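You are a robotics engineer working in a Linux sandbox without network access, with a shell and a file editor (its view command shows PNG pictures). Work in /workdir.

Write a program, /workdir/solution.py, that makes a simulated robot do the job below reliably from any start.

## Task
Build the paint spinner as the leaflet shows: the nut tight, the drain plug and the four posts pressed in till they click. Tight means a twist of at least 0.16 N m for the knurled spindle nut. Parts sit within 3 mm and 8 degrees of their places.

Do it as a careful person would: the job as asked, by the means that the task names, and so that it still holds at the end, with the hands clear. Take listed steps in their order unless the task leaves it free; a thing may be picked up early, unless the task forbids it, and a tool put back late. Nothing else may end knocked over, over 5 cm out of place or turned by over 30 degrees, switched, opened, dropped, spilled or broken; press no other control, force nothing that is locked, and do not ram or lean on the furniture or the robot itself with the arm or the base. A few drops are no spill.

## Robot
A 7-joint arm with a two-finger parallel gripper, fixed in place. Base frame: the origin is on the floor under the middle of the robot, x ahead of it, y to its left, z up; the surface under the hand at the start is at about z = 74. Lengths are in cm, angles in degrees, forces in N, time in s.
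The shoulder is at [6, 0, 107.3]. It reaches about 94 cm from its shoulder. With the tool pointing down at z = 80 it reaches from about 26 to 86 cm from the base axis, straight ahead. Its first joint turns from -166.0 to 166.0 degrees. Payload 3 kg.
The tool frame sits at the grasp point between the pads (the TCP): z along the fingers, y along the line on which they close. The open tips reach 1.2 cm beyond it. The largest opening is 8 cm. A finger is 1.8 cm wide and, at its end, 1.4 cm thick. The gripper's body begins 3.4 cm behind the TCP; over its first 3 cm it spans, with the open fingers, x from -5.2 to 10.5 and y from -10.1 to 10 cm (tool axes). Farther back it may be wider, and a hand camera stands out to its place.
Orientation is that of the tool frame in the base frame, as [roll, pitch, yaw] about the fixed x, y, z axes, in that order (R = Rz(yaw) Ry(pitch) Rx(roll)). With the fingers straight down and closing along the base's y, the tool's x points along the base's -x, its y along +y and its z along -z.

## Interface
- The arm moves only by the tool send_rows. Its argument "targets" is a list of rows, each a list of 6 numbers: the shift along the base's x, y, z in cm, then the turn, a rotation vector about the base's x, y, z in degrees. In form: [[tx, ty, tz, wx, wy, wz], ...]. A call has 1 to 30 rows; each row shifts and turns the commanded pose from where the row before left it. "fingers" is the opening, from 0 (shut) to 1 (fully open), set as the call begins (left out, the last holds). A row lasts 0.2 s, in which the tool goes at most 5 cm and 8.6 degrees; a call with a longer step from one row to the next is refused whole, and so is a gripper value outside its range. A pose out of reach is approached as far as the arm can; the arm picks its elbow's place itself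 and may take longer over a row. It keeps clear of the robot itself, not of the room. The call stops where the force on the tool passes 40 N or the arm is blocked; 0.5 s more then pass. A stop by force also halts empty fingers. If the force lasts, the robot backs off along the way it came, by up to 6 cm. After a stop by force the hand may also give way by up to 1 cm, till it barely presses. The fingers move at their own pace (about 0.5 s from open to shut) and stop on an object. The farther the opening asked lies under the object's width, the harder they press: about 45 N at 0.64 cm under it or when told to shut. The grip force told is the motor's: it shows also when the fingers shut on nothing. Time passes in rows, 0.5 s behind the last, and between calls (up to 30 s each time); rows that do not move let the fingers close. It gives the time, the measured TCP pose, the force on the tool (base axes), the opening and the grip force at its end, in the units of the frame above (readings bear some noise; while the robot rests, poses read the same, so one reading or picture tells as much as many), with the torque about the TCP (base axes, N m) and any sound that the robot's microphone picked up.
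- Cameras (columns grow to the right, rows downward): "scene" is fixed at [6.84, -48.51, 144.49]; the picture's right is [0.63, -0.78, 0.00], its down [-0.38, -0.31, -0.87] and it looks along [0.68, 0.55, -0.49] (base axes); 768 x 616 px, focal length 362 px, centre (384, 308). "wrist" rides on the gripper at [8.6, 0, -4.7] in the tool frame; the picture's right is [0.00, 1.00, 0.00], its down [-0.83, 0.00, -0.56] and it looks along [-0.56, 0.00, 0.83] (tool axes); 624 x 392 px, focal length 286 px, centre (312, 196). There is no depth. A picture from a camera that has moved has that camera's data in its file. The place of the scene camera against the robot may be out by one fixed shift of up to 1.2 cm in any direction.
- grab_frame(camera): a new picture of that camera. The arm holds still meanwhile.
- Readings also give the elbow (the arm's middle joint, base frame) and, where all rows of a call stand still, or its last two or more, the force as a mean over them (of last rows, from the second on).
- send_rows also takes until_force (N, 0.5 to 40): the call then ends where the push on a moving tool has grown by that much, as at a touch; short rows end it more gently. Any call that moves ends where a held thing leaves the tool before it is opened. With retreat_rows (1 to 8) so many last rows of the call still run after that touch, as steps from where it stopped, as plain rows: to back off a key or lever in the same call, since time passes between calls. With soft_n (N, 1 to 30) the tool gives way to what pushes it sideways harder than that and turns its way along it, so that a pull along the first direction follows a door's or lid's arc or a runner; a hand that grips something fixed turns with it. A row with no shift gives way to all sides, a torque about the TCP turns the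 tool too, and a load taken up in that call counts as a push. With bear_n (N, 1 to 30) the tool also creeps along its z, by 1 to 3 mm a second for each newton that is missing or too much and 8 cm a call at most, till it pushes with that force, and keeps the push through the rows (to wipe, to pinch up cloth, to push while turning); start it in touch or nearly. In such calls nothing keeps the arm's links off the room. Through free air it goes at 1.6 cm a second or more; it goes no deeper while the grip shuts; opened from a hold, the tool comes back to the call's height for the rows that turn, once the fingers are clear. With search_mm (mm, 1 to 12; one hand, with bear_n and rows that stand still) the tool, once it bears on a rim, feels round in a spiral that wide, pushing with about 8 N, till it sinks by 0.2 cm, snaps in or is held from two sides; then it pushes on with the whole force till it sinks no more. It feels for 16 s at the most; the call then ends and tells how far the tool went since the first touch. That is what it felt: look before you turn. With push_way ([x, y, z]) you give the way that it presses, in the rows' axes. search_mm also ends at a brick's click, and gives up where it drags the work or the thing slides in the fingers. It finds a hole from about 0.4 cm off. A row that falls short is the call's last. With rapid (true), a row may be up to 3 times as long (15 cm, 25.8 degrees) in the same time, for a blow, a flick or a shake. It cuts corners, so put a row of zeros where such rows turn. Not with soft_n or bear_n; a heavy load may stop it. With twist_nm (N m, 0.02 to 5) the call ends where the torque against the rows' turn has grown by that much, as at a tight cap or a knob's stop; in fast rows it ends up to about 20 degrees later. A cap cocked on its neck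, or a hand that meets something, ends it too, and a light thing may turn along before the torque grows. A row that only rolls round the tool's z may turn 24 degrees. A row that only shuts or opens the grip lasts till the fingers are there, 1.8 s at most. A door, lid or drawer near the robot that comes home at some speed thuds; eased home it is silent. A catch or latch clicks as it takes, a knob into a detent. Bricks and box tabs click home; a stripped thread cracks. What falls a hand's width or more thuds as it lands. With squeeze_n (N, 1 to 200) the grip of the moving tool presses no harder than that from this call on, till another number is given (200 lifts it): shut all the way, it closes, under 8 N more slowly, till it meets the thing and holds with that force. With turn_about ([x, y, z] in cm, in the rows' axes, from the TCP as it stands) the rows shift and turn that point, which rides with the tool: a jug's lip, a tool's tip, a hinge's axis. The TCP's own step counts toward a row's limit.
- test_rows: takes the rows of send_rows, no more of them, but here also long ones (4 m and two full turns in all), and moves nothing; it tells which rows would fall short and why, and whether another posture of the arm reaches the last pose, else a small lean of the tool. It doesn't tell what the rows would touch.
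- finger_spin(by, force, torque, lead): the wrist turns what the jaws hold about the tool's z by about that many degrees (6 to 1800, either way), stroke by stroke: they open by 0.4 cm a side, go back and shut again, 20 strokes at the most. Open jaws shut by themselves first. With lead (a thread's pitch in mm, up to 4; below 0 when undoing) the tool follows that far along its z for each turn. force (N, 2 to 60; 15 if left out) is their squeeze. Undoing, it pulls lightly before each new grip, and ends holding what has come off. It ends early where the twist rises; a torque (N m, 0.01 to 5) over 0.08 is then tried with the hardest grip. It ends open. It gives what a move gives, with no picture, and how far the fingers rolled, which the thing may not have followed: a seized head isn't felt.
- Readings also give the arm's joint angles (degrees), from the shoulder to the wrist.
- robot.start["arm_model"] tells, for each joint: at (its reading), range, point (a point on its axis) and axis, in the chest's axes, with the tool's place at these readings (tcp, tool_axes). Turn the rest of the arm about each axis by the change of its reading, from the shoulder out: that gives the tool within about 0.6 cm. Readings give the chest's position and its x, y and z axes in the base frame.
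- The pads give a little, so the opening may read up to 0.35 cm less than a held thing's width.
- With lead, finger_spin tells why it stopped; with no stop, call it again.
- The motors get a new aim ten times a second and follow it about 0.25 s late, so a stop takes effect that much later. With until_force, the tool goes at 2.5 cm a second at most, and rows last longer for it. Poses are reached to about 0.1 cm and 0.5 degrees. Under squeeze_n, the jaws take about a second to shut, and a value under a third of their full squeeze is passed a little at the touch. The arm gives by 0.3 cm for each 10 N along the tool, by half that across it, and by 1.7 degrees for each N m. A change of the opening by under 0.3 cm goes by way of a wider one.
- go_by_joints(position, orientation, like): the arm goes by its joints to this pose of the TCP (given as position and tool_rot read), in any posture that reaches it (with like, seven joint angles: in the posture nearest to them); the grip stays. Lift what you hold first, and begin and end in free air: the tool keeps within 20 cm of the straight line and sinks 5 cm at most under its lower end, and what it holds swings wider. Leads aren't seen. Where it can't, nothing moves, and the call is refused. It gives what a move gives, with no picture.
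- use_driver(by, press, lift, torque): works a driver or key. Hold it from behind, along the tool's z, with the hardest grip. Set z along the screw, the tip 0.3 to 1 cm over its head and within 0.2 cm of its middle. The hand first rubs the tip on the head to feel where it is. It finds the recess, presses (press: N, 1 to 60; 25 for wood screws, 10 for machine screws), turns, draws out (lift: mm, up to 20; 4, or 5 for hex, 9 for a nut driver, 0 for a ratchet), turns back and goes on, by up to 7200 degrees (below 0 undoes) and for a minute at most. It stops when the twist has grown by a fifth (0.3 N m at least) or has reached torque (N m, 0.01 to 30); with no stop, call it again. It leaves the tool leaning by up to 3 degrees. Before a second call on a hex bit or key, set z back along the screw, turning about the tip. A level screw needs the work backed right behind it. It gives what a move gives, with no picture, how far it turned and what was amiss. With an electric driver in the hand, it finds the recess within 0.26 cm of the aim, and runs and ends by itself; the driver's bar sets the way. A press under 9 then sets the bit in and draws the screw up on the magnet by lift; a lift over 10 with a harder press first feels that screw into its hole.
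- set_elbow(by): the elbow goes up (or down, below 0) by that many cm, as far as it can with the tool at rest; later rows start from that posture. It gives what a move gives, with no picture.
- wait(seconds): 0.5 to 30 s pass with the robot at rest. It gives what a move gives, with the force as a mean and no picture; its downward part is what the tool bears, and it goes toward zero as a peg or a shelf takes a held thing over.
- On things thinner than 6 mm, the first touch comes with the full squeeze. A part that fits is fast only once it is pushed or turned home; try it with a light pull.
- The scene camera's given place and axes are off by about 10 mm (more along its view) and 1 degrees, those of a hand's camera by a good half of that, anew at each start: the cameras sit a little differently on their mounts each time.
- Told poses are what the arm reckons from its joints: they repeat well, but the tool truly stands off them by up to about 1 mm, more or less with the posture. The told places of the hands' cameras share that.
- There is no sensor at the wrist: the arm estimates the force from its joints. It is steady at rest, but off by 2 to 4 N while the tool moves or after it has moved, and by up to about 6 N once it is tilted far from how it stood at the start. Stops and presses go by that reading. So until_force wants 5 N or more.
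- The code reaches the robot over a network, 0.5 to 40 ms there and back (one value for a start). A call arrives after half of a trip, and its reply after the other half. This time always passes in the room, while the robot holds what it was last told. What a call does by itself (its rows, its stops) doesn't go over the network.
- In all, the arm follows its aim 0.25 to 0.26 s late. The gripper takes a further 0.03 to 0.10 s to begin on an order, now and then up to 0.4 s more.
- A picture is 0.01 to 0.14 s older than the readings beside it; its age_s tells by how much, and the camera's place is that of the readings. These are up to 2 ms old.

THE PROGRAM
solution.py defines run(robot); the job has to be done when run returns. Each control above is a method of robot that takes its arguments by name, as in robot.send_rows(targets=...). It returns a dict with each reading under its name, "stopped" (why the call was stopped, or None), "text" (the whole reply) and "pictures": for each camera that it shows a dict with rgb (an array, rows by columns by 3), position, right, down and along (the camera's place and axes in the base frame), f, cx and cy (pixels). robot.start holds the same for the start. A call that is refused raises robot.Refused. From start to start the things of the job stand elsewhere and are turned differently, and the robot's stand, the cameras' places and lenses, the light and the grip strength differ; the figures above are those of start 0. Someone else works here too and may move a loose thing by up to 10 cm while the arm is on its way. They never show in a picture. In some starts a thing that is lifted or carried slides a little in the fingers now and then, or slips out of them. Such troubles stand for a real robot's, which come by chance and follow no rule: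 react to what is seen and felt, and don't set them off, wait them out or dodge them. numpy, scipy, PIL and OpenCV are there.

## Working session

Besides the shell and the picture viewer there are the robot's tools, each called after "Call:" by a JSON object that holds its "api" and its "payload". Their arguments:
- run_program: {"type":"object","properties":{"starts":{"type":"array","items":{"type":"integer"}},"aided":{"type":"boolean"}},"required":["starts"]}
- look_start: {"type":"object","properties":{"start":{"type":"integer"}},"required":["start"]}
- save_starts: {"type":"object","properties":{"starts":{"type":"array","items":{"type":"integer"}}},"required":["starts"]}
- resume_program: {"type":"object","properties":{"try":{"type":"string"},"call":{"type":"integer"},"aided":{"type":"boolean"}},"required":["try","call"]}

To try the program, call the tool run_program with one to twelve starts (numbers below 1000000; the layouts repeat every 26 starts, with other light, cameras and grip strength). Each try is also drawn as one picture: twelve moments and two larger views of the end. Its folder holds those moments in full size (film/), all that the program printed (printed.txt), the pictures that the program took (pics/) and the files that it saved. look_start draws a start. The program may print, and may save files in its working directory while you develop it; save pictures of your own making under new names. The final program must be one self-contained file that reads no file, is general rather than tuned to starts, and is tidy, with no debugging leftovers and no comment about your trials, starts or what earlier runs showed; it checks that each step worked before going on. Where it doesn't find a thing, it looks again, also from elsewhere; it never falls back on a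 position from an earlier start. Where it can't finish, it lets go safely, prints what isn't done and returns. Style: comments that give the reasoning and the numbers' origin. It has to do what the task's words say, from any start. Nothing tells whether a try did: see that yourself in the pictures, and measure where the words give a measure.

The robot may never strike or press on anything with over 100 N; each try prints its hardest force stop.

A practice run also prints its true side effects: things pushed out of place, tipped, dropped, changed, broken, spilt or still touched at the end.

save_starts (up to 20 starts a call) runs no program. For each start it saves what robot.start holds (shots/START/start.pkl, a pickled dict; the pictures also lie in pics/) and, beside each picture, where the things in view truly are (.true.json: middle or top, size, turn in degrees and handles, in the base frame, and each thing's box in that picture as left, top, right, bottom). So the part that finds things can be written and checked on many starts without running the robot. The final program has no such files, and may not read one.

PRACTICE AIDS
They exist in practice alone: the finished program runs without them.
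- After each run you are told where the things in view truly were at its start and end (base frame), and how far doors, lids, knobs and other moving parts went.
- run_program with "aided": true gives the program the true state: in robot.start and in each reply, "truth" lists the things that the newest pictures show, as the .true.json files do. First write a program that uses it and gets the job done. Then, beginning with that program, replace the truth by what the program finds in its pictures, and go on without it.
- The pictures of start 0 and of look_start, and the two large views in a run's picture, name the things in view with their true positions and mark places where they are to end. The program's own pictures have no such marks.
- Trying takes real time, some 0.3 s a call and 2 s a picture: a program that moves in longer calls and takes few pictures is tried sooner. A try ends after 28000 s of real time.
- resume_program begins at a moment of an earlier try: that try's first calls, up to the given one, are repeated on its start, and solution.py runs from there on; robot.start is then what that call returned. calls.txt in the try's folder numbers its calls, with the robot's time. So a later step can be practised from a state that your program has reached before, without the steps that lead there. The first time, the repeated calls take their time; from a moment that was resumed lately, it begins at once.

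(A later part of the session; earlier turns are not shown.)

```bash
cd /workdir && cat src/i_job.py
```

```text
# ---------------------------------------------------------------- handling parts

RAKE_STROKE = 14  # more than the 10 cm by which someone may have moved a part


class Hands(Bench):
    """Picks parts up and puts them down."""

    def confirm(self, part):
        """A last look from just above the part: someone may have moved it or its neighbours."""
        known, view, seen, screens = len(self.loose), self.look(), copy.copy(part), self.others(part)
        # A part that was doubted, and then found again at the same place, is taken on trust.
        if colour_support(part, [view], screens)[1] > 0.6 and length(part.centre - self.doubted) > 0.2:
            fit([seen], [view], STANDING, (5, 3, 2), screens)
            if length(seen.centre - part.centre) > 0.3 or support(seen, [view], screens) < FOUND:
                self.doubted = part.centre
                self.lose(part)
        if len(self.loose) < known:
            raise Setback(f"the {self.missing[-1].kind} has moved")

    def come_down(self, tool, opening):
        """Lowers the open fingers to the pose; the last stretch slowly, as the table may be near."""
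        arm = self.arm
        arm.open(opening)
        self.check_move(arm.approach(tool.shifted(Z * 0.6), 0.5))
        arm.feel(tool, 0.12)
        self.check_move(arm.near(tool, 0.4, 2.5))

    def pick(self, part, how):
        """Takes the part as planned, and lifts it if the fingers' opening shows that they have it."""
        arm = self.arm
        self.travel(how.tool.shifted(Z * 7))
        self.confirm(part)
        self.come_down(how.tool, how.opening)
        if is_flat_washer(part):
            # It is thinner than the arm is exact: feel for what it lies on, and stay just off that.
            untouched = arm.feel(how.tool.shifted(-Z * 0.7), 0.04, 5)
            arm.settle(how.tool.at_height(arm.pose.p[2] + 0.05 + 0.5 * untouched), (0.1, 0.1, 0.035))
        else:
            arm.settle(how.tool)
        arm.shut()
        if abs(how.grip.R[2, 1]) > 0.25 and abs(arm.opening / part.shape.height - 1) < 0.25:
            self.hold_by_faces(part)
        elif max(how.width - 0.5, 0.1) < arm.opening < how.width + 0.4:
            self.held, self.grip, self.held_width = part, how.grip, arm.opening
        else:
            arm.open(how.opening)
            self.lose(part)
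            raise Setback(f"the fingers missed the {part.kind}")
        self.check_move(arm.feel(arm.aim.shifted(Z * 2), 0.3, 15))

    def release(self):
        self.arm.open(self.held_width + PLAY)
        self.held = None

    def descend(self):
        """Brings the held part to just over a free spot. Returns the tool's pose that would set it down."""
        arm, part = self.arm, self.held
        for again in range(4):
            spot = self.free_spot(part)
            target = best_target(self.grip, self.held_width, resting(part.kind, spot, self.grip), self.obstacles())[1]
            if target:
                tool = target @ self.grip
                self.travel(tool.shifted(Z * 6))
                if arm.approach(tool.shifted(Z), 0.4) or arm.near(tool, 1.5, 2.5):
                    return tool
                if again:
                    # Touching early here too, the part must hang lower than it did. A loose grip lets it yield.
                    arm.follow([arm.aim, tool], 0.15, fingers=0.0, squeeze_n=5, until_force=12)
                    return arm.aim
            self.shunned.append(spot)
        raise Setback(f"there is no place to set the {part.kind} down")

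    def set_down(self):
        """Puts the held part on the table."""
        arm, part, tool = self.arm, self.held, self.descend()
        if not arm.feel(tool.shifted(-Z * 0.05), 0.08):
            arm.follow([arm.aim.shifted(Z * 0.12)])  # or the fingertips might scrape as they open
        self.check_hold()
        if part.is_on_edge and "arm" in part.kind:
            self.lay_flat()
        elif part.is_on_edge:
            # Rubbed along the table in a loose grip, its rim comes to stand flat.
            rub = [arm.aim.shifted(-Z * 0.6 - part.pose.axis * LEVEL * way) for way in (0, 1.5)]
            arm.follow([arm.aim, *rub, rub[1].shifted(Z * 0.15)], 0.15, fingers=0.0, squeeze_n=5)
        self.release()
        arm.follow([arm.aim.shifted(-3 * arm.aim.axis)], 1)  # out from under whatever leans on a finger
        self.inspect(part)

    def lay_flat(self):
        """Lowers an arm that stands on its far end, and lets it swivel between the pads meanwhile."""
        arm, part = self.arm, self.held
        side = X * np.sign(self.grip.p[0])
        pads, end = self.grip.into(side * ARM_HOLE + Z * HOLDS[part.kind].point), part.pose.out(-side * ARM_END)
        fall, rise = turn_of(swing(part.pose.axis, Z)), turn_of(swing(arm.aim.axis, -Z))
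        way = [Pose(end + turn(fall * share) @ (arm.aim.out(pads) - end) + Z * 0.5 * share,
                    turn(rise * share) @ arm.aim.R) @ Pose(-pads) for share in np.linspace(0, 1, 28)]
        arm.follow(way, fingers=0.0, squeeze_n=5)
        part.put(end + turn(fall) @ (part.centre - end), turn(fall) @ part.pose.R)

    def put_aside(self, part):
        """Gives, for a grip, the targets on a free spot of the table."""
        return functools.partial(resting, part.kind, self.free_spot(part))

    def strokes(self, part):
        """Yields a cost, a tool pose and a way for each stroke that would slide the part somewhere.

        The shut fingers push it from behind, or draw it along under their tips, pressed 0.25 cm (8 N).
        """
        skin = part.pose.out(part.shape.skin)
        ways = np.vstack([ring(3.5, 12), ring(6, 36), ring(13, 36)]) @ turn(-Z * part.pose.yaw)
        low, top = np.percentile(skin[:, 2], (0, 100))
        clearances = np.minimum(self.clearance(part, skin + 0.8 * ways[:, None]), 2.5).mean(1)
        for way, clearance in zip(ways, clearances):
            swept, frame = skin + np.linspace(0, way, 14)[:, None], upright(part.centre * LEVEL, heading(way))
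            if any(other.shape.gap(other.pose.into(swept)).min() < -0.3 for other in self.others(part)):
                continue
            back, front = np.percentile(frame.into(skin)[:, 0], (0, 100))
            touches = [(abs(y) + 0.1 * (z - low), (back - 2.2, y, z))
                       for y in (0, 0.9, -0.9) for z in (low + 0.3, top - 0.5) if top - low > 0.7]
            touches += [(0.5, (x, 0, top - 0.25)) for x in (0, 0.6 * front) if part.is_level]
            for (cost, tip), yaw, lean in itertools.product(touches, range(0, 360, 90), range(-45, 16, 15)):
                tool = frame @ Pose(tip, hand_turn(yaw, lean)) @ Pose([-0.9 * np.sign(lean), 0, -TIP])
                yield cost + abs(lean) / 60 + length(way) / 10 - 3 * clearance, tool, way

    def nudge(self, part):
        """Slides the part off what it leans on, or out of a corner. Tells whether there was room to."""
        obstacles, targets_for, best = self.obstacles(part), self.put_aside(part), (np.inf, None, None)

        @functools.cache
        def is_dead_end(*way):
            return not plan(Thing(part.kind, part.pose.shifted(0.8 * np.array(way))), targets_for, obstacles).tool

        for cost, tool, way in sorted(self.strokes(part), key=first):
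            effort = 0
            for shift in np.linspace(0, way, 9):
                if cost + effort < best[0]:
                    effort = max(effort, obstacles.cost(tool.shifted(shift), 0, 0))
            if cost + effort < best[0]:
                effort += 5 * is_dead_end(*way)
            best = min(best, (cost + effort, tool, way), key=first)
        _, tool, way = best
        if tool:
            self.shunned.append(part.centre + way)  # so that a second stroke would take another way
            self.travel(tool.shifted(Z * 6))
            self.come_down(tool, 0)
            self.arm.follow([tool, tool.shifted(way)], 0.3, until_force=20)
            self.find_again(part)
        return bool(tool)

    def rake_strokes(self, part):
        """Yields a cost and a pose for each way in which an arm can slant down to the table behind the part."""
        for aside, slant in itertools.product((0, 15, -15, 30, -30), (35, 25, 18)):
            frame = upright(np.where(Z > 0, TABLE, part.centre), bearing_of(part.centre) + aside)
            room = self.clearance(part, frame.out(-np.outer(range(3, RAKE_STROKE), X))).min(initial=4)
            x, _, z = frame.into(part.pose.out(part.shape.skin)).T
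            end = Pose(X * (max(x + z / np.tan(np.radians(slant))) + 0.7), turn(Y * slant))
            for pose in alike("red arm", frame @ end @ Pose(-X * ARM_END)):
                yield 8 - room - slant / 10 + abs(aside) / 20, pose

    def rake(self, part):
        """Draws a part from beyond reach with the end of a loose arm. Tells whether there was a way to."""
        strokes = list(self.rake_strokes(part))
        # The hand has to lean so far that the pads cover only a third as much of the arm as usual.
        plans = [(plan(bar, lambda _: strokes, self.obstacles(bar), cover=1 / 3), bar)
                 for bar in without(self.loose, part) if "arm" in bar.kind]
        how, bar = min(plans, key=lambda option: option[0].cost, default=(NO_PLAN, None))
        if how.tool:
            target = best_target(how.grip, how.width, strokes, self.obstacles(bar))[1]
            tool, way = target @ how.grip, RAKE_STROKE * unit((target.p - part.centre) * LEVEL)
            self.pick(bar, how)
            self.travel(tool.shifted(Z * 6))
            self.check_move(self.arm.approach(tool, 0.3))
            self.arm.feel(tool.shifted(way), 0.3, 12)
            part.pose = part.pose.shifted(way)
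            self.set_down()
            self.find_again(part)
        return bool(how.tool)

    def hindrance(self, part, neighbours):
        """The neighbour that is most in the way, if the part could be taken but for its neighbours."""
        how = plan(part, self.put_aside(part), self.obstacles(part, *neighbours))

        def room(other):
            obstacle = Obstacles([other], self.arm.lens)
            return -np.inf if obstacle.covers(part) else obstacle.room(how.tool, how.opening, how.width)

        return how.tool and min(neighbours, key=room, default=None)

    def shift(self, part, waiting=()):
        """Moves a part to where it is easy to take, or else whatever loose part is in its way."""
        # A leaning washer is apt to twist out of the fingers.
        if part.kind == "washer" and not part.is_level and self.nudge(part):
            return
        how = plan(part, self.put_aside(part), self.obstacles(part))
        if how.tool:
            self.pick(part, how)
            self.set_down()
            return
        gaps = {other: Obstacles([other], self.arm.lens).gap(part.shape, part.pose)
                for other in without(self.loose, part, *waiting) if len(waiting) < 2}
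        neighbours = [other for other in sorted(gaps, key=gaps.get) if gaps[other] < 8]
        neighbour = self.hindrance(part, neighbours)
        if not neighbour:
            if self.nudge(part) or range_of(part.centre) > EASY_RANGE and self.rake(part):
                return
            if not neighbours or gaps[neighbours[0]] > 4:
                raise Setback(f"the fingers can't get at the {part.kind}")
        self.shift(neighbour or neighbours[0], (*waiting, part))

    def fetch(self, part, targets):
        """Takes the part in a grip that will bring it to one of the targets, and returns that one."""
        def targets_for(grip):
            # Only a part held squarely, by a hand that leans under 70 degrees, is placed exactly enough.
            return [(0, pose) for pose in targets if abs(grip.R[2, 1]) < 0.05 and pose.R[2] @ grip.axis < -0.35]

        for _ in range(4):
            how = plan(part, targets_for, self.obstacles(part))
            if how.tool:
                target = best_target(how.grip, how.width, targets_for(how.grip), self.obstacles(part))[1]
                self.pick(part, how)
                return target
            self.shunned.append(part.centre)
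            self.shift(part)
        raise Setback(f"no grip brings the {part.kind} to its place")

    def see_in_hand(self):
        """Corrects the grip by how far the held part has slid or swung between the pads."""
        view, part, tool = self.look(), self.held, self.arm.pose
        self.check_hold()
        seen, unmoved = copy.copy(part), copy.copy(part)
        if part.kind == "bowl":
            # Held by its rim, it always swings by a few degrees, which moves its middle by half a cm.
            fit([seen], [view], (0.3, 0.05, 0.3, 2, 5, 4), (20, 12, 8, 5, 3, 2), pivot=tool)
            moved = edge_support(seen, [view], []) > FOUND
        else:
            slide(seen, [view], square(1.3, 0.05) @ tool.R[:, [0, 2, 1]].T, self.built)
            fit([seen], [view], (0.3, 0.1, 0.3, 1, 10, 1), (6, 4, 3, 2), self.built, pivot=tool)
            fit([unmoved], [view], (0.1, 0.1, 0.1, 1, 3, 1), (4, 3, 2), self.built, pivot=tool)
            # One picture tells the place to 0.3 cm, so only a clear slide counts.
            moved = (length((seen.centre - part.centre) * LEVEL) > 0.4 and
                     support(seen, [view], self.built) > max(FOUND, support(unmoved, [view], self.built) + 0.2))
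        if moved:
            self.grip = part.pose.shifted((seen.pose.p - part.pose.p) * LEVEL).inverse() @ tool


# ---------------------------------------------------------------- building

class Seat(collections.namedtuple("Seat", "height ledge")):
    """A part's underside over the table: at its place, and on the last ledge that it can catch on."""

    @property
    def leeway(self):
        """How high a seated part may look: halfway to the ledge, as pictures tell heights to 0.35 cm."""
        return np.clip((self.ledge - self.height) / 2, 0.45, 1)


SPINDLE_TOP, SHOULDER_TOP, HUB_TOP, COLLAR_TOP = SHAPES["foot"].height, 13.4, 13.13, 6.0
SEATS = {
    "bowl": Seat(2.0, COLLAR_TOP),
    "sleeve": Seat(6.2, SHOULDER_TOP),
    "bearing": Seat(7.7, SHOULDER_TOP),
    "shield": Seat(8.7, SHOULDER_TOP),
    "hub": Seat(10.0, SHOULDER_TOP),
    "red arm": Seat(11.6, HUB_TOP),
    "yellow arm": Seat(12.4, HUB_TOP),
    "washer": Seat(13.2, SPINDLE_TOP - 0.6),  # held so lightly that it tips that far on the top
    "nut": Seat(14.3, SPINDLE_TOP),  # where the thread begins
}
NUT_HOME = 13.5   # the tight nut's underside, on the washer
PITCH = 1.25      # mm, an M8 thread's
TIGHT = 0.16      # N m, as the task says
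ORDER = ("bowl", "plug", "sleeve", "bearing", "shield", "hub", "red arm", "yellow arm", "washer", "nut",
         "red post", "red post", "yellow post", "yellow post")
# Where to try when a part catches: a sunflower's spiral, as dense as the nut's play of 0.1 cm needs.
ASIDES = [toward(137.5 * k) * 0.09 * np.sqrt(k + 1) for k in range(1, 28)]
ATTEMPTS = 8


class Builder(Hands):
    """Takes the leaflet's steps, and sees that each has worked."""
< truncated lines 282-382 >
...                thing.pose = turned(thing, angle).pose
        fit(rotor[1:3], views, (0.1, 0.1, 0, 0, 0, 10), (20, 10, 5, 3, 2), self.others())

    def follow_spinner(self, views):
        """Lays what is built on the pictures anew, as the foot may have been nudged."""
        stack = [copy.copy(thing) for thing in self.built if thing.kind not in (*PEGS, "bowl")]
        fit(stack, views, (0.3, 0.3, 0, 0, 0, 3), (8, 5, 3, 2), stack + self.fitted("bowl"), pivot=self.foot.pose)
        nudge = stack[0].pose.p - self.foot.pose.p
        if length(nudge) > 0.17:  # two pictures tell it to about 0.1 cm
            self.shift_spinner(nudge)
        self.follow_rotor(views)

    def sits(self, part):
        """Looks whether the part sits at its seat, and counts it as built if so."""
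        kind, seat = part.kind, self.seat(part.kind)
        self.place(part, seat)
        views, screens = self.views_of(part.centre, 17 + part.shape.ball, TWO_SIDES), self.others(part)
        if kind not in PEGS:
            slide(part, views, np.outer(np.arange(-0.2, SPINDLE_TOP - SEATS[kind].height + 0.2, 0.05), Z), screens)
        fit([part], views, (0.3, 0.3, 0.2, 0, 0, 10), (5, 3, 2), screens)
        # A post hardly shows against its arm, but the click has told that it is home.
        clicked = kind in PEGS and self.arm.clicked
        # The empty seat of a grey ring is grey and round itself, so it takes two thirds of the edges.
        if not clicked and support(part, views, screens) < (0.66 if kind in ("bearing", "washer") else GLIMPSED):
            self.lose(part)
            return False
        seated = clicked if kind in PEGS else part.pose.p[2] < seat.p[2] + SEATS[kind].leeway
        if kind != "bowl":
            part.pose = Pose(seat.p if seated else [*seat.p[:2], part.pose.p[2]], part.pose.R)
        if seated:
            self.loose.remove(part)
            self.built.append(part)
            self.arm.clicked = False
            self.follow_spinner(views)
        return seated

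    def from_spindle(self, part):
        return length((part.centre - self.foot.pose.p) * LEVEL)

    def locate(self, part):
        """Measures a loose part anew, or looks for it."""
        if part in self.missing and self.vain_searches > 1 and self.stands():  # it may have rolled under the bowl
            self.move_foot(max(self.stands(), key=lambda spot: length(spot - self.foot.pose.p)))
        self.inspect(part)

    def mount(self, part, again):
        """Brings the part to its seat. After a setback it may lie anywhere, or be there already."""
        if again and part.kind == "plug" and not self.arm.clicked:
            self.find_drain()
        if again and length((part.centre - self.seat(part.kind).p) * LEVEL) < 3 and self.sits(part):
            return
        if again or part in self.missing or part.pose.tilt > 3:
            self.locate(part)
        over_floor = part.lowest - TABLE - SEATS["bowl"].height
        if self.fitted("red arm") and self.from_spindle(part) < BOWL_WALL and 0 < over_floor < 2:
            self.stranded = part
            return
        if again and self.from_spindle(part) < 24 and over_floor < 0:
            if not plan(part, self.put_aside(part), self.obstacles(part)).tool:
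                self.bring_out(part)
        self.put_in(part)
        if not self.sits(part):
            raise Setback(f"the {part.kind} does not sit at its place")

    def move_foot(self, spot, within=1.0):
        """Drags the foot, with all that is on it, to the spot by the end of its spindle."""
        arm, foot, lag = self.arm, self.foot, 0.4  # it slides at 5 to 12 N, under which the arm gives
        for _ in range(4):
            way = spot - foot.pose.p
            if length(way) < within:
                return
            tool = Pose(foot.pose.p + Z * (SPINDLE_TOP - 0.1), hand_turn(bearing_of(spot)))
            self.travel(tool.shifted(Z * 4))
            self.come_down(tool, 4.5)
            self.nut_is_tight = False  # if it is on, it is what the fingers hold
            arm.shut()
            arm.follow([tool.shifted(way + lag * unit(way)), tool.shifted(way)], 0.25, until_force=25)
            arm.open(4.5)
            self.shift_spinner((arm.pose.p - tool.p) * LEVEL)
            self.measure_spinner()
            lag = np.clip(lag + 0.7 * (spot - foot.pose.p) @ unit(way), 0, 0.8)
        if length(spot - foot.pose.p) > 1:
            raise Setback("the foot has not come along")

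    def stands(self):
        """The spots near its home to which the spinner can be dragged."""
        surroundings, foot = self.obstacles(*self.built), self.foot
        return [spot for spot in self.home + np.vstack([ring(4, 6), ring(8, 10)]) if range_of(spot) < 76 and all(
            surroundings.gap(thing.shape, thing.pose.shifted((spot - foot.pose.p) * share)) > 0.3
            for thing in self.built[:2] for share in (0.5, 1))]

    def bring_out(self, part):
        """Shifts a part. If the spinner keeps the hand from it, the spinner steps aside first."""
        targets_for = self.put_aside(part)

        def cost(spot):
            moved = [Thing(thing.kind, thing.pose.shifted(spot - self.foot.pose.p)) for thing in self.built]
            return plan(part, targets_for, Obstacles(self.fixtures + moved, self.arm.lens)).cost

        if cost(self.foot.pose.p) == np.inf:
            # Where no spot will do, the farthest still makes room for a nudge.
            spots = sorted(self.stands(), key=lambda spot: -length(spot - part.centre))
            self.move_foot(min(spots, key=cost, default=self.home))
        self.shift(part)

    def rake(self, part):
        """With both arms on the spinner there is no rake, and the part is stranded."""
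        if self.fitted("yellow arm"):
            self.stranded = part
            raise Setback(f"the {part.kind} is beyond reach")
        return super().rake(part)

    def retrieve(self):
        """Takes the topmost part off the spinner, or at last the stranded one to a free spot.

        The arms have to come off first: they bar the hand from the bowl, and serve as rakes.
        """
        aboard = [part for part in self.loose + self.missing if self.from_spindle(part) < BOWL_WALL]
        part = max([self.stranded, *aboard], key=lambda part: part.lowest)
        if self.fitted("red arm") and part.lowest < TABLE + SEATS["hub"].height:
            part = self.built[-1]
            if part.kind == "nut":
                self.loosen()
            self.measure_spinner()
            self.loose.append(self.built.pop())
        else:
            self.locate(part)
        self.shift(part)
        if part is self.stranded and self.from_spindle(part) > BOWL_WALL:
            self.stranded = None

    def make_room(self, again):
        """Moves those parts away that the growing spinner would cover or put out of reach."""
        home = self.home
        for part in list(self.missing):
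            if part in self.missing:
                self.seek(part)
        bowl, red, yellow = (Thing(kind, upright(home + Z * SEATS[kind].height, self.back + yaw))
                             for kind, yaw in (("bowl", 0), ("red arm", 90), ("yellow arm", 0)))
        posts = [Thing("red post", socket) for socket in sockets(red) + sockets(yellow)]
        now, soon, last = (Obstacles([*self.fixtures, Thing("foot", Pose(home)), *more], self.arm.lens)
                           for more in ([], [bowl], [bowl, red, yellow, *posts]))

        def is_crowded(part):
            then = last if ORDER.index(part.kind) > ORDER.index("red arm") else soon
            harder = plan(part, self.put_aside(part), then).cost - 2
            return harder > 0 and harder >= plan(part, self.put_aside(part), now).cost

        for part in sorted(self.loose, key=lambda part: range_of(part.centre)):
            for _ in range(3):
                if part.kind == "bowl" or part not in self.loose or not is_crowded(part):
                    break
                if again:
                    self.inspect(part)
                self.bring_out(part)

    def find_drain(self):
        """Looks for the drain all round the bowl's floor."""
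        bowl = self.fitted("bowl")[0]
        views = self.views_of(bowl.centre, 24, ((-70, -25), (0, -25), (70, -25)))
        self.drain = Thing("drain", Pose([*bowl.pose.p[:2], TABLE + SEATS["bowl"].height]))
        slide(self.drain, views, np.vstack([ring(DRAIN_HOLE + off, 500) for off in (-0.12, 0, 0.12)]), [])
        fit([self.drain], views, STANDING, (4, 3, 2), self.others())
        if support(self.drain, views, [self.foot]) < GLIMPSED:
            raise Setback("the bowl's drain is not to be seen")

    def turn_bowl(self):
        """Turns the bowl on its collar till the drain is in front, where the leaflet has it."""
        arm, middle = self.arm, self.seat("bowl").p
        for _ in range(4):
            self.find_drain()
            amiss = wrap(self.back + 180 - heading(self.drain.pose.p - middle))
            if abs(amiss) < 5:
                self.bowl_is_turned = True
                return
            strokes = int(abs(amiss) / 120) + 1
            angles = bearing_of(middle) + 180 + np.linspace(-0.5, 0.5, 25) * amiss / strokes
            way = [Pose(middle + toward(a) * BOWL_WALL + Z * HOLDS["bowl"].point, hand_turn(a - 90)) for a in angles]
            for _ in range(strokes):
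                self.travel(way[0].shifted(Z * 5))
                self.come_down(way[0], 2)
                arm.shut()
                arm.follow(way[1:], until_force=15)
                arm.open(2)
        raise Setback("the bowl does not turn")

    def twist(self):
        """Turns the nut a little. Returns the twist that it bore: what the wrist loses on letting go.

        That reading is noisy, so it counts no higher than the wrist's springing back bears out.
        """
        arm = self.arm
        arm.shut()
        arm.follow([Pose(arm.aim.p, turn(-Z * angle) @ arm.aim.R) for angle in (2, 4, 6)])
        torque, yaw = arm.reply["torque"][2], arm.pose.yaw
        arm.open(arm.opening + PLAY)
        return min(torque - arm.reply["torque"][2], wrap(yaw - arm.pose.yaw) / WRIST_GIVE)

    def spin_nut(self, angle, torque):
        """Turns the nut. The hand drifts off the axis meanwhile, so two turns at a time are enough."""
        # At this height the pads cover the nut over its whole run, and keep off the washer.
        tool = Pose(self.foot.pose.p + Z * (NUT_HOME + 1.65), hand_turn(bearing_of(self.foot.pose.p) + 45))
        if length(tool.p - self.arm.pose.p) > 1:
            self.travel(tool.shifted(Z * 4))
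        self.come_down(tool, 2 * SHAPES["nut"].radius + 1.5 * PLAY)
        self.arm.settle(tool)
        self.arm.spin(angle, torque, float(np.copysign(PITCH, angle)))
        return tool

    def loosen(self):
        """Runs the nut up till it sits loose on the thread's end."""
        arm, nut, self.nut_is_tight = self.arm, self.fitted("nut")[0], False
        for _ in range(6):
            tool = self.spin_nut(-720, 5 * TIGHT)
            if arm.opening < 2 * nut.shape.radius + 0.2:  # the fingers keep hold of what has come off
                arm.feel(arm.aim.at_height(tool.p[2]), 0.1)
                arm.open(arm.opening + PLAY)
                nut.pose = self.seat("nut")
                return
        raise Setback("the nut does not come off")

    def tighten(self):
        """Runs the nut down, and measures both its twist and its height."""
        arm, nut, home = self.arm, self.fitted("nut")[0], self.foot.pose.p + Z * NUT_HOME
        for turns in range(2, 13, 2):
            self.spin_nut(720, 1.5 * TIGHT)
            # The pads slide before the thread could strip, and often before the full twist is on.
            if (arm.stopped or turns > 6) and max(self.twist() for _ in range(5)) > 1.25 * TIGHT:
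                break
        else:
            raise Setback("the nut does not get tight")
        nut.pose = Pose(home)
        views, seen = self.views_of(nut.centre, 20, TWO_SIDES), copy.copy(nut)
        self.follow_spinner(views)
        slide(seen, views, np.outer(np.arange(-0.2, 1.2, 0.05), Z), self.others(nut))
        if seen.pose.p[2] > home[2] + 0.4:
            raise Setback("the nut is tight without being down on the washer")
        self.nut_is_tight = True

    def insist(self, step, *arguments):
        """Takes a step, and after a setback frees the hand and takes it again. Tells whether it worked."""
        for again in range(ATTEMPTS):
            try:
                if self.held:
                    self.set_down()
                step(*arguments, again)
                return True
            except (Setback, self.arm.robot.Refused) as setback:
                print(f"Setback: {setback}.")
            except (ValueError, IndexError, cv2.error) as error:  # a picture with nothing in it to measure
                print(f"Setback: the pictures make no sense ({error}).")
        return False

    def advance(self, again):
        """Takes the first of the leaflet's steps that is still to do."""
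        if again:
            self.measure_spinner()
        if self.stranded:
            self.retrieve()
        elif self.fitted("bowl") and not self.bowl_is_turned:
            self.turn_bowl()
        elif self.fitted("nut") and not self.nut_is_tight:
            self.tighten()
        else:
            parts = [part for part in self.missing + self.loose if part.kind == ORDER[len(self.built) - 1]]
            self.mount(min(parts, key=self.from_spindle), again)

    def build(self):
        """Goes through the leaflet till the end, or till a step can't be taken."""
        if not self.insist(self.survey):
            return
        self.home, stuck = self.foot.pose.p, False
        self.insist(self.make_room)
        for _ in range(3 * len(ORDER)):
            if length(self.foot.pose.p - self.home) > 1:
                self.insist(lambda _: self.move_foot(self.home, 0.3))
            if stuck or not self.undone():
                return
            stuck = not self.insist(self.advance)

    def step_back(self, _):
        bearing = bearing_of(self.arm.aim.p)
        self.travel(Pose(around(bearing, 45, TABLE + 28), hand_turn(bearing)))

    def withdraw(self):
        """Takes the hand away. A part that no free spot would take is lowered on what is under it."""
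        if not self.insist(self.step_back) and self.held:
            self.arm.approach(self.arm.aim.shifted(Z * (TABLE - self.held.lowest)), 0.3)
            self.release()
            self.insist(self.step_back)

    def undone(self):
        parts = [f"{kind} not in place" for kind in ORDER[len(self.built[1:]):]]
        return parts + ["nut not tight"] * (not self.nut_is_tight)


def run(robot):
    builder = Builder(robot)
    builder.build()
    builder.withdraw()
    undone = builder.undone()
    print(f"Not done: {', '.join(undone)}." if undone else "The paint spinner is built.")
```

```bash
cd /workdir && sed -n 278,388p src/i_job.py
```

```text
class Builder(Hands):
    """Takes the leaflet's steps, and sees that each has worked."""

    def __init__(self, robot):
        super().__init__(robot)
        self.home = self.drain = self.stranded = None
        self.bowl_is_turned = self.nut_is_tight = False

    def seat(self, kind):
        """Where the next part of this kind belongs. As in the leaflet, the yellow arm points back."""
        if kind == "plug":
            return Pose(self.drain.pose.p + Z * (BOWL_FLOOR - PEGS[kind]))
        if kind in PEGS:
            free = [socket.p for socket in sockets(self.fitted(kind.replace("post", "arm"))[0])
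                    if all(length(socket.p - post.pose.p) > ARM_HOLE for post in self.fitted(kind))]
            # The hole that is farther back comes first, so that the hand needn't reach over a post.
            return Pose(max(free, key=lambda hole: hole @ toward(self.back + 45)))
        yaw = self.back
        if kind == "red arm":
            yaw += 90 + wrap(self.fitted("hub")[0].pose.yaw - self.back, 90)
        elif kind == "yellow arm":
            yaw = self.fitted("red arm")[0].pose.yaw + 90
        return upright(self.foot.pose.p + Z * SEATS[kind].height, yaw)

    def lower(self, tool, slack):
        """Lowers the held part to the tool pose, or to within the slack of it, feeling for the way on."""
        arm, goal = self.arm, tool
        for aside in ASIDES:
            arrived = arm.feel(goal, 0.2)
            self.check_hold()
            height = arm.pose.p[2] - goal.p[2]
            if arrived or height < slack:
                return
            goal = tool.shifted(aside * (2 if self.held.kind == "bowl" else 1))
            lifted = goal.shifted(Z * (height + 0.3))
            if arm.feel(lifted, 0.2):
                arm.settle(lifted, 0.1)
        raise Setback(f"the {self.held.kind} does not go down")

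    def click_in(self):
        """Presses the held pin home. It clicks at about 9 N; much more would only bend the arms."""
        for force in (14, 20):
            self.arm.press(force, 4)
            if self.arm.clicked:
                return
        raise Setback(f"the {self.held.kind} does not click")

    def put_in(self, part):
        """Fetches the part, brings it down on its seat and lets it go."""
        arm, kind, seat = self.arm, part.kind, self.seat(part.kind)
        mouth = seat.p[2] + PEGS[kind] if kind in PEGS else TABLE + SPINDLE_TOP
        # The spindle's end stops the palm, so a ring can only be started on it and slides the rest.
        started = seat.p[2] if kind in PEGS or kind == "bowl" else max(mouth - 2.2, seat.p[2] + 0.7)
        target = self.fetch(part, alike(kind, seat.at_height(started)))
        underside = target.p[2] - Thing(kind, target).lowest  # not 0 for a part that goes on upside down

        def tool_at(z):
            return target.at_height(z + underside) @ self.grip

        self.travel(tool_at(mouth + 2))
        if kind not in ("plug", "washer"):  # too little of those shows between the fingers
            self.see_in_hand()
        if arm.approach(tool_at(mouth + 0.6), 0.3):
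            arm.settle(tool_at(mouth + 0.6))
        self.check_hold()
        if kind in PEGS:
            self.click_in()
        else:
            obstacles = self.obstacles()
            depth = next((z for z in np.arange(seat.p[2], started, 0.1)
                          if obstacles.room(tool_at(z), self.held_width + PLAY, self.held_width) > 0.25), started)
            self.lower(tool_at(depth), TABLE + SEATS[kind].ledge - 0.3 - depth)
        self.release()

    def shift_spinner(self, way):
        for thing in filter(None, [*self.built, self.drain]):
            thing.pose = thing.pose.shifted(way)

    def measure_spinner(self):
        """Finds the spinner anew after a drag or a setback, which may have shifted it."""
        if not self.fitted("bowl"):
            self.measure_foot(self.foot)
            return
        views, bowl = self.views_of(self.foot.pose.p + Z * 12, 22, THREE_SIDES), self.fitted("bowl")[0]
        seen = copy.copy(bowl)
        slide(seen, views, square(3, 0.13), self.others(bowl))
        if length(seen.centre - bowl.centre) > 0.5:  # more than the play on its collar and the rim's width
            self.shift_spinner(seen.centre - bowl.centre)
        self.follow_spinner(views)

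    def follow_rotor(self, views):
        """The hub spins freely with all that is on it, so it is tried at every angle."""
        rotor, axle = self.built[ORDER.index("hub") + 1:], self.foot.pose.p

        def turned(thing, angle):
            return Thing(thing.kind, upright(axle, angle) @ Pose(-axle) @ thing.pose)

        if rotor:
            top = rotor[:3][-1]
            angle = max(range(-90, 90, 2), key=lambda angle: support(turned(top, angle), views, []) - abs(angle) / 2000)
            if abs(angle) > 6:  # the hub's small square tells it no better than that
                for thing in rotor:
                    thing.pose = turned(thing, angle).pose
        fit(rotor[1:3], views, (0.1, 0.1, 0, 0, 0, 10), (20, 10, 5, 3, 2), self.others())

    def follow_spinner(self, views):
        """Lays what is built on the pictures anew, as the foot may have been nudged."""
        stack = [copy.copy(thing) for thing in self.built if thing.kind not in (*PEGS, "bowl")]
        fit(stack, views, (0.3, 0.3, 0, 0, 0, 3), (8, 5, 3, 2), stack + self.fitted("bowl"), pivot=self.foot.pose)
```

```bash
cd /workdir && cat src/f_motion.py && cat tmp/data.py tmp/ed.py tmp/sb.sh tmp/mk.sh
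```

```text
# ---------------------------------------------------------------- the arm

# From the arm model: the shoulder, the two links, and the wrist's place behind and beside the TCP.
SHOULDER = np.array([6.0, 0.0, 107.3])
UPPER_ARM, UPPER_ARM_BEND, FOREARM, FOREARM_BEND = 32.66, 14.6, 39.28, 12.1
WRIST_BACK, WRIST_SIDE = 20.7, 8.8
# Its joints' ranges, less a margin, and less the stretched elbow and twisted wrist where rows go astray.
JOINT_RANGES = np.array([(-160, -97, -160, 33, -110, -24, -198), (160, 97, 160, 168, 110, 170, 108)])
EASY_RANGE = 80  # how far from the shoulder the fingers still come straight down on the table
WRIST_GIVE = 1.7  # degrees for each N m
FINGERS_DOWN = np.diag([-1.0, 1.0, -1.0])
FULL_OPENING = 8.0
STILL = [0.0] * 6
SQUEEZE = 27  # ample for the heaviest part, and within any gripper's strength
TIP = 1.17  # how far the fingertips reach beyond the TCP, as felt on the table


def hand_turn(yaw, lean=0.0):
    """Fingers down, the camera looking toward yaw, the tips then swung that way by lean."""
    return turn(Z * yaw) @ turn(-Y * lean) @ FINGERS_DOWN


def bearing_of(point):
    return heading(np.asarray(point)[:2] - SHOULDER[:2])


def range_of(point):
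    return length(np.asarray(point)[..., :2] - SHOULDER[:2])


def around(bearing, distance, z):
    return np.r_[SHOULDER[:2], z] + toward(bearing) * distance


Posture = collections.namedtuple("Posture", "joints wrist forearm")


@functools.lru_cache(maxsize=4)
def posture(tool):
    """The arm with its elbow up: its joint angles (the fourth 0 beyond reach) and two links' frames."""
    knuckle = tool.p - WRIST_BACK * tool.axis - SHOULDER
    outward = swing(-Z, tool.axis) @ toward(heading(knuckle))
    angles = np.radians(np.arange(-100, 101, 2))
    side = np.outer(np.cos(angles), outward) + np.outer(np.sin(angles), np.cross(tool.axis, outward))
    wrist = knuckle - WRIST_SIDE * side
    span = length(wrist)
    rise = np.arcsin(wrist[:, 2] / span)
    corner = [np.arccos(np.clip((a * a + span ** 2 - b * b) / (2 * a * span), -1, 1))
              for a, b in ((UPPER_ARM, FOREARM), (FOREARM, UPPER_ARM))]
    upper = rise + corner[0] + np.radians(UPPER_ARM_BEND)
    lower = rise - corner[1] - np.radians(FOREARM_BEND)
    level = unit(wrist * LEVEL)
    forearm = level * np.cos(lower)[:, None] + np.outer(np.sin(lower), Z)
    # The sixth joint's axis has to be square to the forearm.
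    hinge = np.cross(tool.axis, side)
    k = np.argmin(abs(np.sum(hinge * forearm, 1)) + 0.03 * abs(angles))
    across = np.cross(level[k], Z)
    joints = np.degrees([
        np.arctan2(level[k, 1], level[k, 0]), np.pi / 2 - upper[k], 0,
        (upper[k] - lower[k]) * (span[k] < UPPER_ARM + FOREARM - 0.25),
        np.arctan2(np.cross(across, hinge[k]) @ forearm[k], across @ hinge[k]),
        np.arctan2(forearm[k] @ side[k], forearm[k] @ tool.axis),
        np.arctan2(side[k] @ tool.R[:, 1], -side[k] @ tool.R[:, 0])])
    joints[6] = wrap(joints[6] + 45) - 45
    frames = [np.c_[np.cross(hinge[k], z), hinge[k], z] for z in (tool.axis, forearm[k])]
    return Posture(joints, *(Pose(SHOULDER + wrist[k], R) for R in frames))


def strain(tool):
    """0 for a pose in easy reach, growing toward the joints' ends, and endless beyond them."""
    j = posture(tool).joints
    spare = np.r_[j - JOINT_RANGES[0], JOINT_RANGES[1] - j]
    return np.inf if spare.min() < 0 else np.sum(np.maximum(1 - spare / 20, 0))


def to_polar(tool):
    """Bearing, range, height, lean (2) and roll: the values in which ways are drawn straight.

    That keeps a way within reach, and the roll on the side that the last joint allows.
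    """
    bearing = bearing_of(tool.p)
    local = turn(-Z * bearing) @ tool.R
    lean = swing(-Z, local[:, 2])
    roll = heading(-(lean.T @ local)[:, 0])
    seventh = posture(tool).joints[6]
    return np.r_[bearing, range_of(tool.p), tool.p[2], turn_of(lean)[:2], wrap(roll + seventh) - seventh]


def from_polar(v):
    return Pose(around(*v[:3]), turn(Z * v[0]) @ turn([v[3], v[4], 0]) @ hand_turn(v[5]))


def sweep(start, goal, step):
    """The poses of a way round the robot, no more than a row apart."""
    a, b = to_polar(start), to_polar(goal)
    d = b - a
    distance = length(np.array([np.radians(d[0]) * max(a[1], b[1]), d[1], d[2]]))
    n = int(max(distance / step, (abs(d[0] + d[5]) + length(d[3:5])) / 7.5)) + 1
    return [from_polar(a + d * (k + 1) / n) for k in range(n)]


def rows_between(a, b, step=4.9):
    """Equal rows from one pose to another, just within a row's limits of 5 cm and 8.6 degrees."""
    change = np.r_[b.p - a.p, turn_of(b.R @ a.R.T)]
    n = int(max(length(change[:3]) / step, length(change[3:]) / 8.5)) + 1
    return [(change / n).tolist()] * n


def viewpoint(point, yaw, lean, distance):
    """The tool pose that has the point in the middle of the picture, at that distance."""
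    R = hand_turn(yaw, lean)
    return Pose(point - R @ MOUNT.out(Z * distance), R)


class Setback(Exception):
    """A step has not worked, and may be tried again."""


class Arm:
    """The robot's controls, with the latest readings and the pose that was last commanded."""

    def __init__(self, robot):
        self.robot, self.lens, self.clicked = robot, Lens(), False
        self.note(robot.start)
        self.aim = self.pose

    def note(self, reply):
        self.reply = reply
        self.pose = Pose(reply["position"],
                         Rotation.from_euler("xyz", reply["tool_rot"], degrees=True).as_matrix())
        self.opening = reply["grip_width"]
        self.stopped = reply["stopped"] or ""
        self.clicked |= "snap" in str(reply.get("heard", ""))

    def send(self, rows, goal, **options):
        """Runs the rows that lead to the goal; tells whether the tool got there."""
        for k in range(0, len(rows), 30):
            self.note(self.robot.send_rows(targets=rows[k:k + 30], **options))
            if self.stopped:
                break
        arrived = not self.stopped and self.near(goal, 0.8, 2.5)
        self.aim = goal if arrived else self.pose
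        return arrived

    def near(self, goal, distance, angle):
        return length(goal.p - self.pose.p) < distance and length(turn_of(goal.R @ self.pose.R.T)) < angle

    def follow(self, poses, step=4.9, **options):
        rows = [row for a, b in zip([self.aim] + poses, poses) for row in rows_between(a, b, step)]
        return self.send(rows, poses[-1], **options)

    def settle(self, goal, within=(0.06, 0.06, 0.12)):
        """Makes up for what the joints' friction leaves short of a nearby goal.

        Each move scatters by about 0.035 cm of itself, so only a part of the error is taken off.
        """
        for _ in range(5):
            if np.any(abs(goal.p - self.pose.p) > within):
                self.send([[*map(float, 0.6 * (goal.p - self.pose.p)), 0.0, 0.0, 0.0]], goal)
        self.aim = goal

    def feel(self, goal, step, force=6):
        """Goes to the goal unless it meets something; 6 N is just over the force's error."""
        return self.follow([goal], step, until_force=force)

    def approach(self, goal, step):
        """Feels along a way that ought to be free. The force's error can feign a touch, so it tries twice."""
        return self.feel(goal, step) or self.feel(goal, step, 9)

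    def press(self, force, search):
        """Bears down, and feels round for a way in if the part sits on a rim."""
        self.send([STILL] * 3, self.aim, bear_n=force, search_mm=search, push_way=[0, 0, -1])
        self.aim = self.pose

    def square_up(self, limit):
        """Rows let the elbow drift sideways, which would end at a joint's limit: bring it back up."""
        if abs(self.reply["joint angles"][2]) > limit:
            angles = Rotation.from_matrix(self.aim.R).as_euler("xyz", degrees=True)
            with contextlib.suppress(self.robot.Refused):
                self.note(self.robot.go_by_joints(position=self.aim.p.tolist(), orientation=angles.tolist(),
                                                  like=posture(self.aim).joints.tolist()))

    def spin(self, angle, torque, lead):
        self.note(self.robot.finger_spin(by=angle, force=SQUEEZE, torque=torque, lead=lead))
        self.aim = self.pose

    def open(self, width):
        self.send([STILL] * 2, self.aim, fingers=float(min(width / FULL_OPENING, 1)))

    def shut(self):
        """Softly at first, so that a part lines itself up with the pads."""
        for squeeze in (6, SQUEEZE):
            self.send([STILL] * 6, self.aim, fingers=0.0, squeeze_n=squeeze)

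    def look(self):
        return View(self.robot.grab_frame(camera="wrist")["pictures"]["wrist"], self.lens, self.opening)


import glob,json,pickle,time,sys,os
for _f in sorted(glob.glob('/workdir/src/*.py')): exec(compile(open(_f).read(),_f,'exec'))
exec(open('/workdir/tmp/dev.py').read())
np.set_printoptions(precision=2,suppress=True,linewidth=200)
KIND={'splash bowl':'bowl','spacer sleeve':'sleeve','ball bearing':'bearing','paint shield':'shield','spinner hub':'hub','wide washer':'washer','red spinner arm':'red arm','yellow spinner arm':'yellow arm','drain plug':'plug','red canvas post':'red post','yellow canvas post':'yellow post','knurled spindle nut':'nut','cast spinner foot':'foot','leaflet':'leaflet'}
def picture(f):
    j=json.load(open(f[:-4]+'.json')); j['rgb']=cv2.imread(f)[...,::-1].copy(); return j
def load_run(d):
    L=json.load(open(d+'/log.json')); fs=sorted(glob.glob(d+'/pics/*_wrist.png'))[1:]
    assert len(fs)==len(L),(len(fs),len(L))
    lens=Lens(); views=[]; T={}
    for l,f in zip(L,fs):
        v=View(picture(f),lens,l['opening']); v.tag=l['tag']; v.truth=l['truth']; views.append(v)
        for t in l['truth']:
            T.setdefault((t['name'],tuple(np.round(t['centre'][:2])) if 'post' in t['name'] else 0),t)
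    T=[dict(t,kind=KIND[t['name']]) for t in T.values()]
    return views,lens,T
RUNS=sorted(glob.glob('/workdir/runs/016_start*'),key=lambda d:int(d.split('start')[1]))
PAL={0:(255,0,255),BARE:(60,80,110),WOOD:(150,200,255),GREY:(200,200,200),BLACK:(0,0,0),SLATE:(130,90,50),BLUE:(255,80,0),GREEN:(0,200,0),RED:(0,0,255),YELLOW:(0,255,255),KNOWN:(90,130,90)}
def labels(c):
    im=np.zeros((*c.shape,3),np.uint8)
    for k,v in PAL.items(): im[c==k]=v
    return im
def crop(v,p,half,size=200,lab=False,things=()):
    im=labels(v.colours) if lab else cv2.cvtColor(np.uint8(255*(v.smooth/255)**.75),cv2.COLOR_RGB2BGR)
    p=np.array(p,float); c=v.pixels(p); s=size/2/(half*v.f/v.camera.into(p)[2]); M=np.array([[-s,0,size/2+s*c[0]],[0,-s,size/2+s*c[1]]])
    im=cv2.warpAffine(im,M,(size,size),flags=cv2.INTER_NEAREST if lab else cv2.INTER_CUBIC)
    for t in things:
        for q in v.outline(t,without(things,t))[1]@M[:,:2].T+M[:,2]: cv2.circle(im,tuple(int(x) for x in np.round(q)),0,(0,255,0),-1)
    return im
def load_det(n):
    d=[r for r in RUNS if r.endswith('start%d'%n)][0]; views,lens,T=load_run(d)
    val,lens.table_tint,th=pickle.load(open('tmp/det_%d.pkl'%n,'rb')); lens.set(val)
    for v in views: v.mask_fingers()
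    return views,lens,T,[Thing(k,Pose(p,R)) for k,p,R in th]
class Rec: pass
def records(d,tag=None,ns=None):
    d=glob.glob('/workdir/runs/'+d)[0] if not d.startswith('/') else d
    fs=sorted(glob.glob(d+'/pics/*_wrist.png'),key=lambda f:int(os.path.basename(f).split('_')[0])); R=pickle.load(open(d+'/rec.pkl','rb'))
    for r,f in zip(R,fs[-len(R):]):
        if tag and tag not in r['tags'] or ns and r['n'] not in ns: continue
        o=Rec(); o.__dict__.update(r); o.dir=d; lens=Lens(); lens.set(r['lens']); lens.table_tint=r['tint']; o.lens=lens
        o.view=View(picture(f),lens,r['opening']); o.tool=Pose(*r['tool'])
        for k in ('fixtures','built','loose','missing'): setattr(o,k,[Thing(a,Pose(p,R)) for a,p,R in r[k]])
        o.things=o.fixtures+o.built+o.loose
        if r['held']: o.grip=Pose(*r['grip']); o.held=Thing(r['held'],o.tool@o.grip.inverse())
        yield o
def job(r):
    j=Builder.__new__(Builder); j.fixtures,j.built,j.loose,j.missing=r.fixtures,r.built,r.loose,r.missing; j.held=None; j.shunned=[]; j.foot=r.built[0]; j.back=r.back
    j.arm=Rec(); j.arm.lens=r.lens; j.arm.aim=r.tool; j.table=pickle.load(open(r.dir+'/table.pkl','rb')); return j
def groups(d,tag,ns=None):
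    G=[]
    for r in records(d,tag,ns):
        if G and r.n-G[-1][-1].n<6 and r.tags[:2]==G[-1][-1].tags[:2]: G[-1].append(r)
        else:
            if G: yield G[-1]
            G=[[r]]
    if G: yield G[-1]
import glob
def sub(a,b,n=1):
    fs=[f for f in sorted(glob.glob('/workdir/src/*.py'))+['/workdir/tmp/debug.py'] if a in open(f).read()]
    assert len(fs)==1,(fs,a)
    s=open(fs[0]).read(); assert n==0 or s.count(a)==n,(s.count(a),a); open(fs[0],'w').write(s.replace(a,b))
def between(a,z,b):
    fs=[f for f in sorted(glob.glob('/workdir/src/*.py')) if a in open(f).read()]
    assert len(fs)==1,(fs,a)
    s=open(fs[0]).read(); i=s.index(a); j=s.index(z,i+1) if z else len(s); open(fs[0],'w').write(s[:i]+b+s[j:])
cd /workdir; for d in runs/$1*; do echo "== ${d#runs/} $(tail -1 $d/out.txt)"; grep -E '!!!|passed its limit|REFUSED|Traceback' $d/out.txt | grep -v 'is built' | sed 's/ \+/ /g' | cut -c1-110 | head -${2:-8}; done
cd /workdir; cat src/*.py > tmp/clean.py; python tmp/names.py tmp/clean.py; cat src/*.py tmp/debug.py > solution.py; python -c "import solution"; rm -rf __pycache__; date
```

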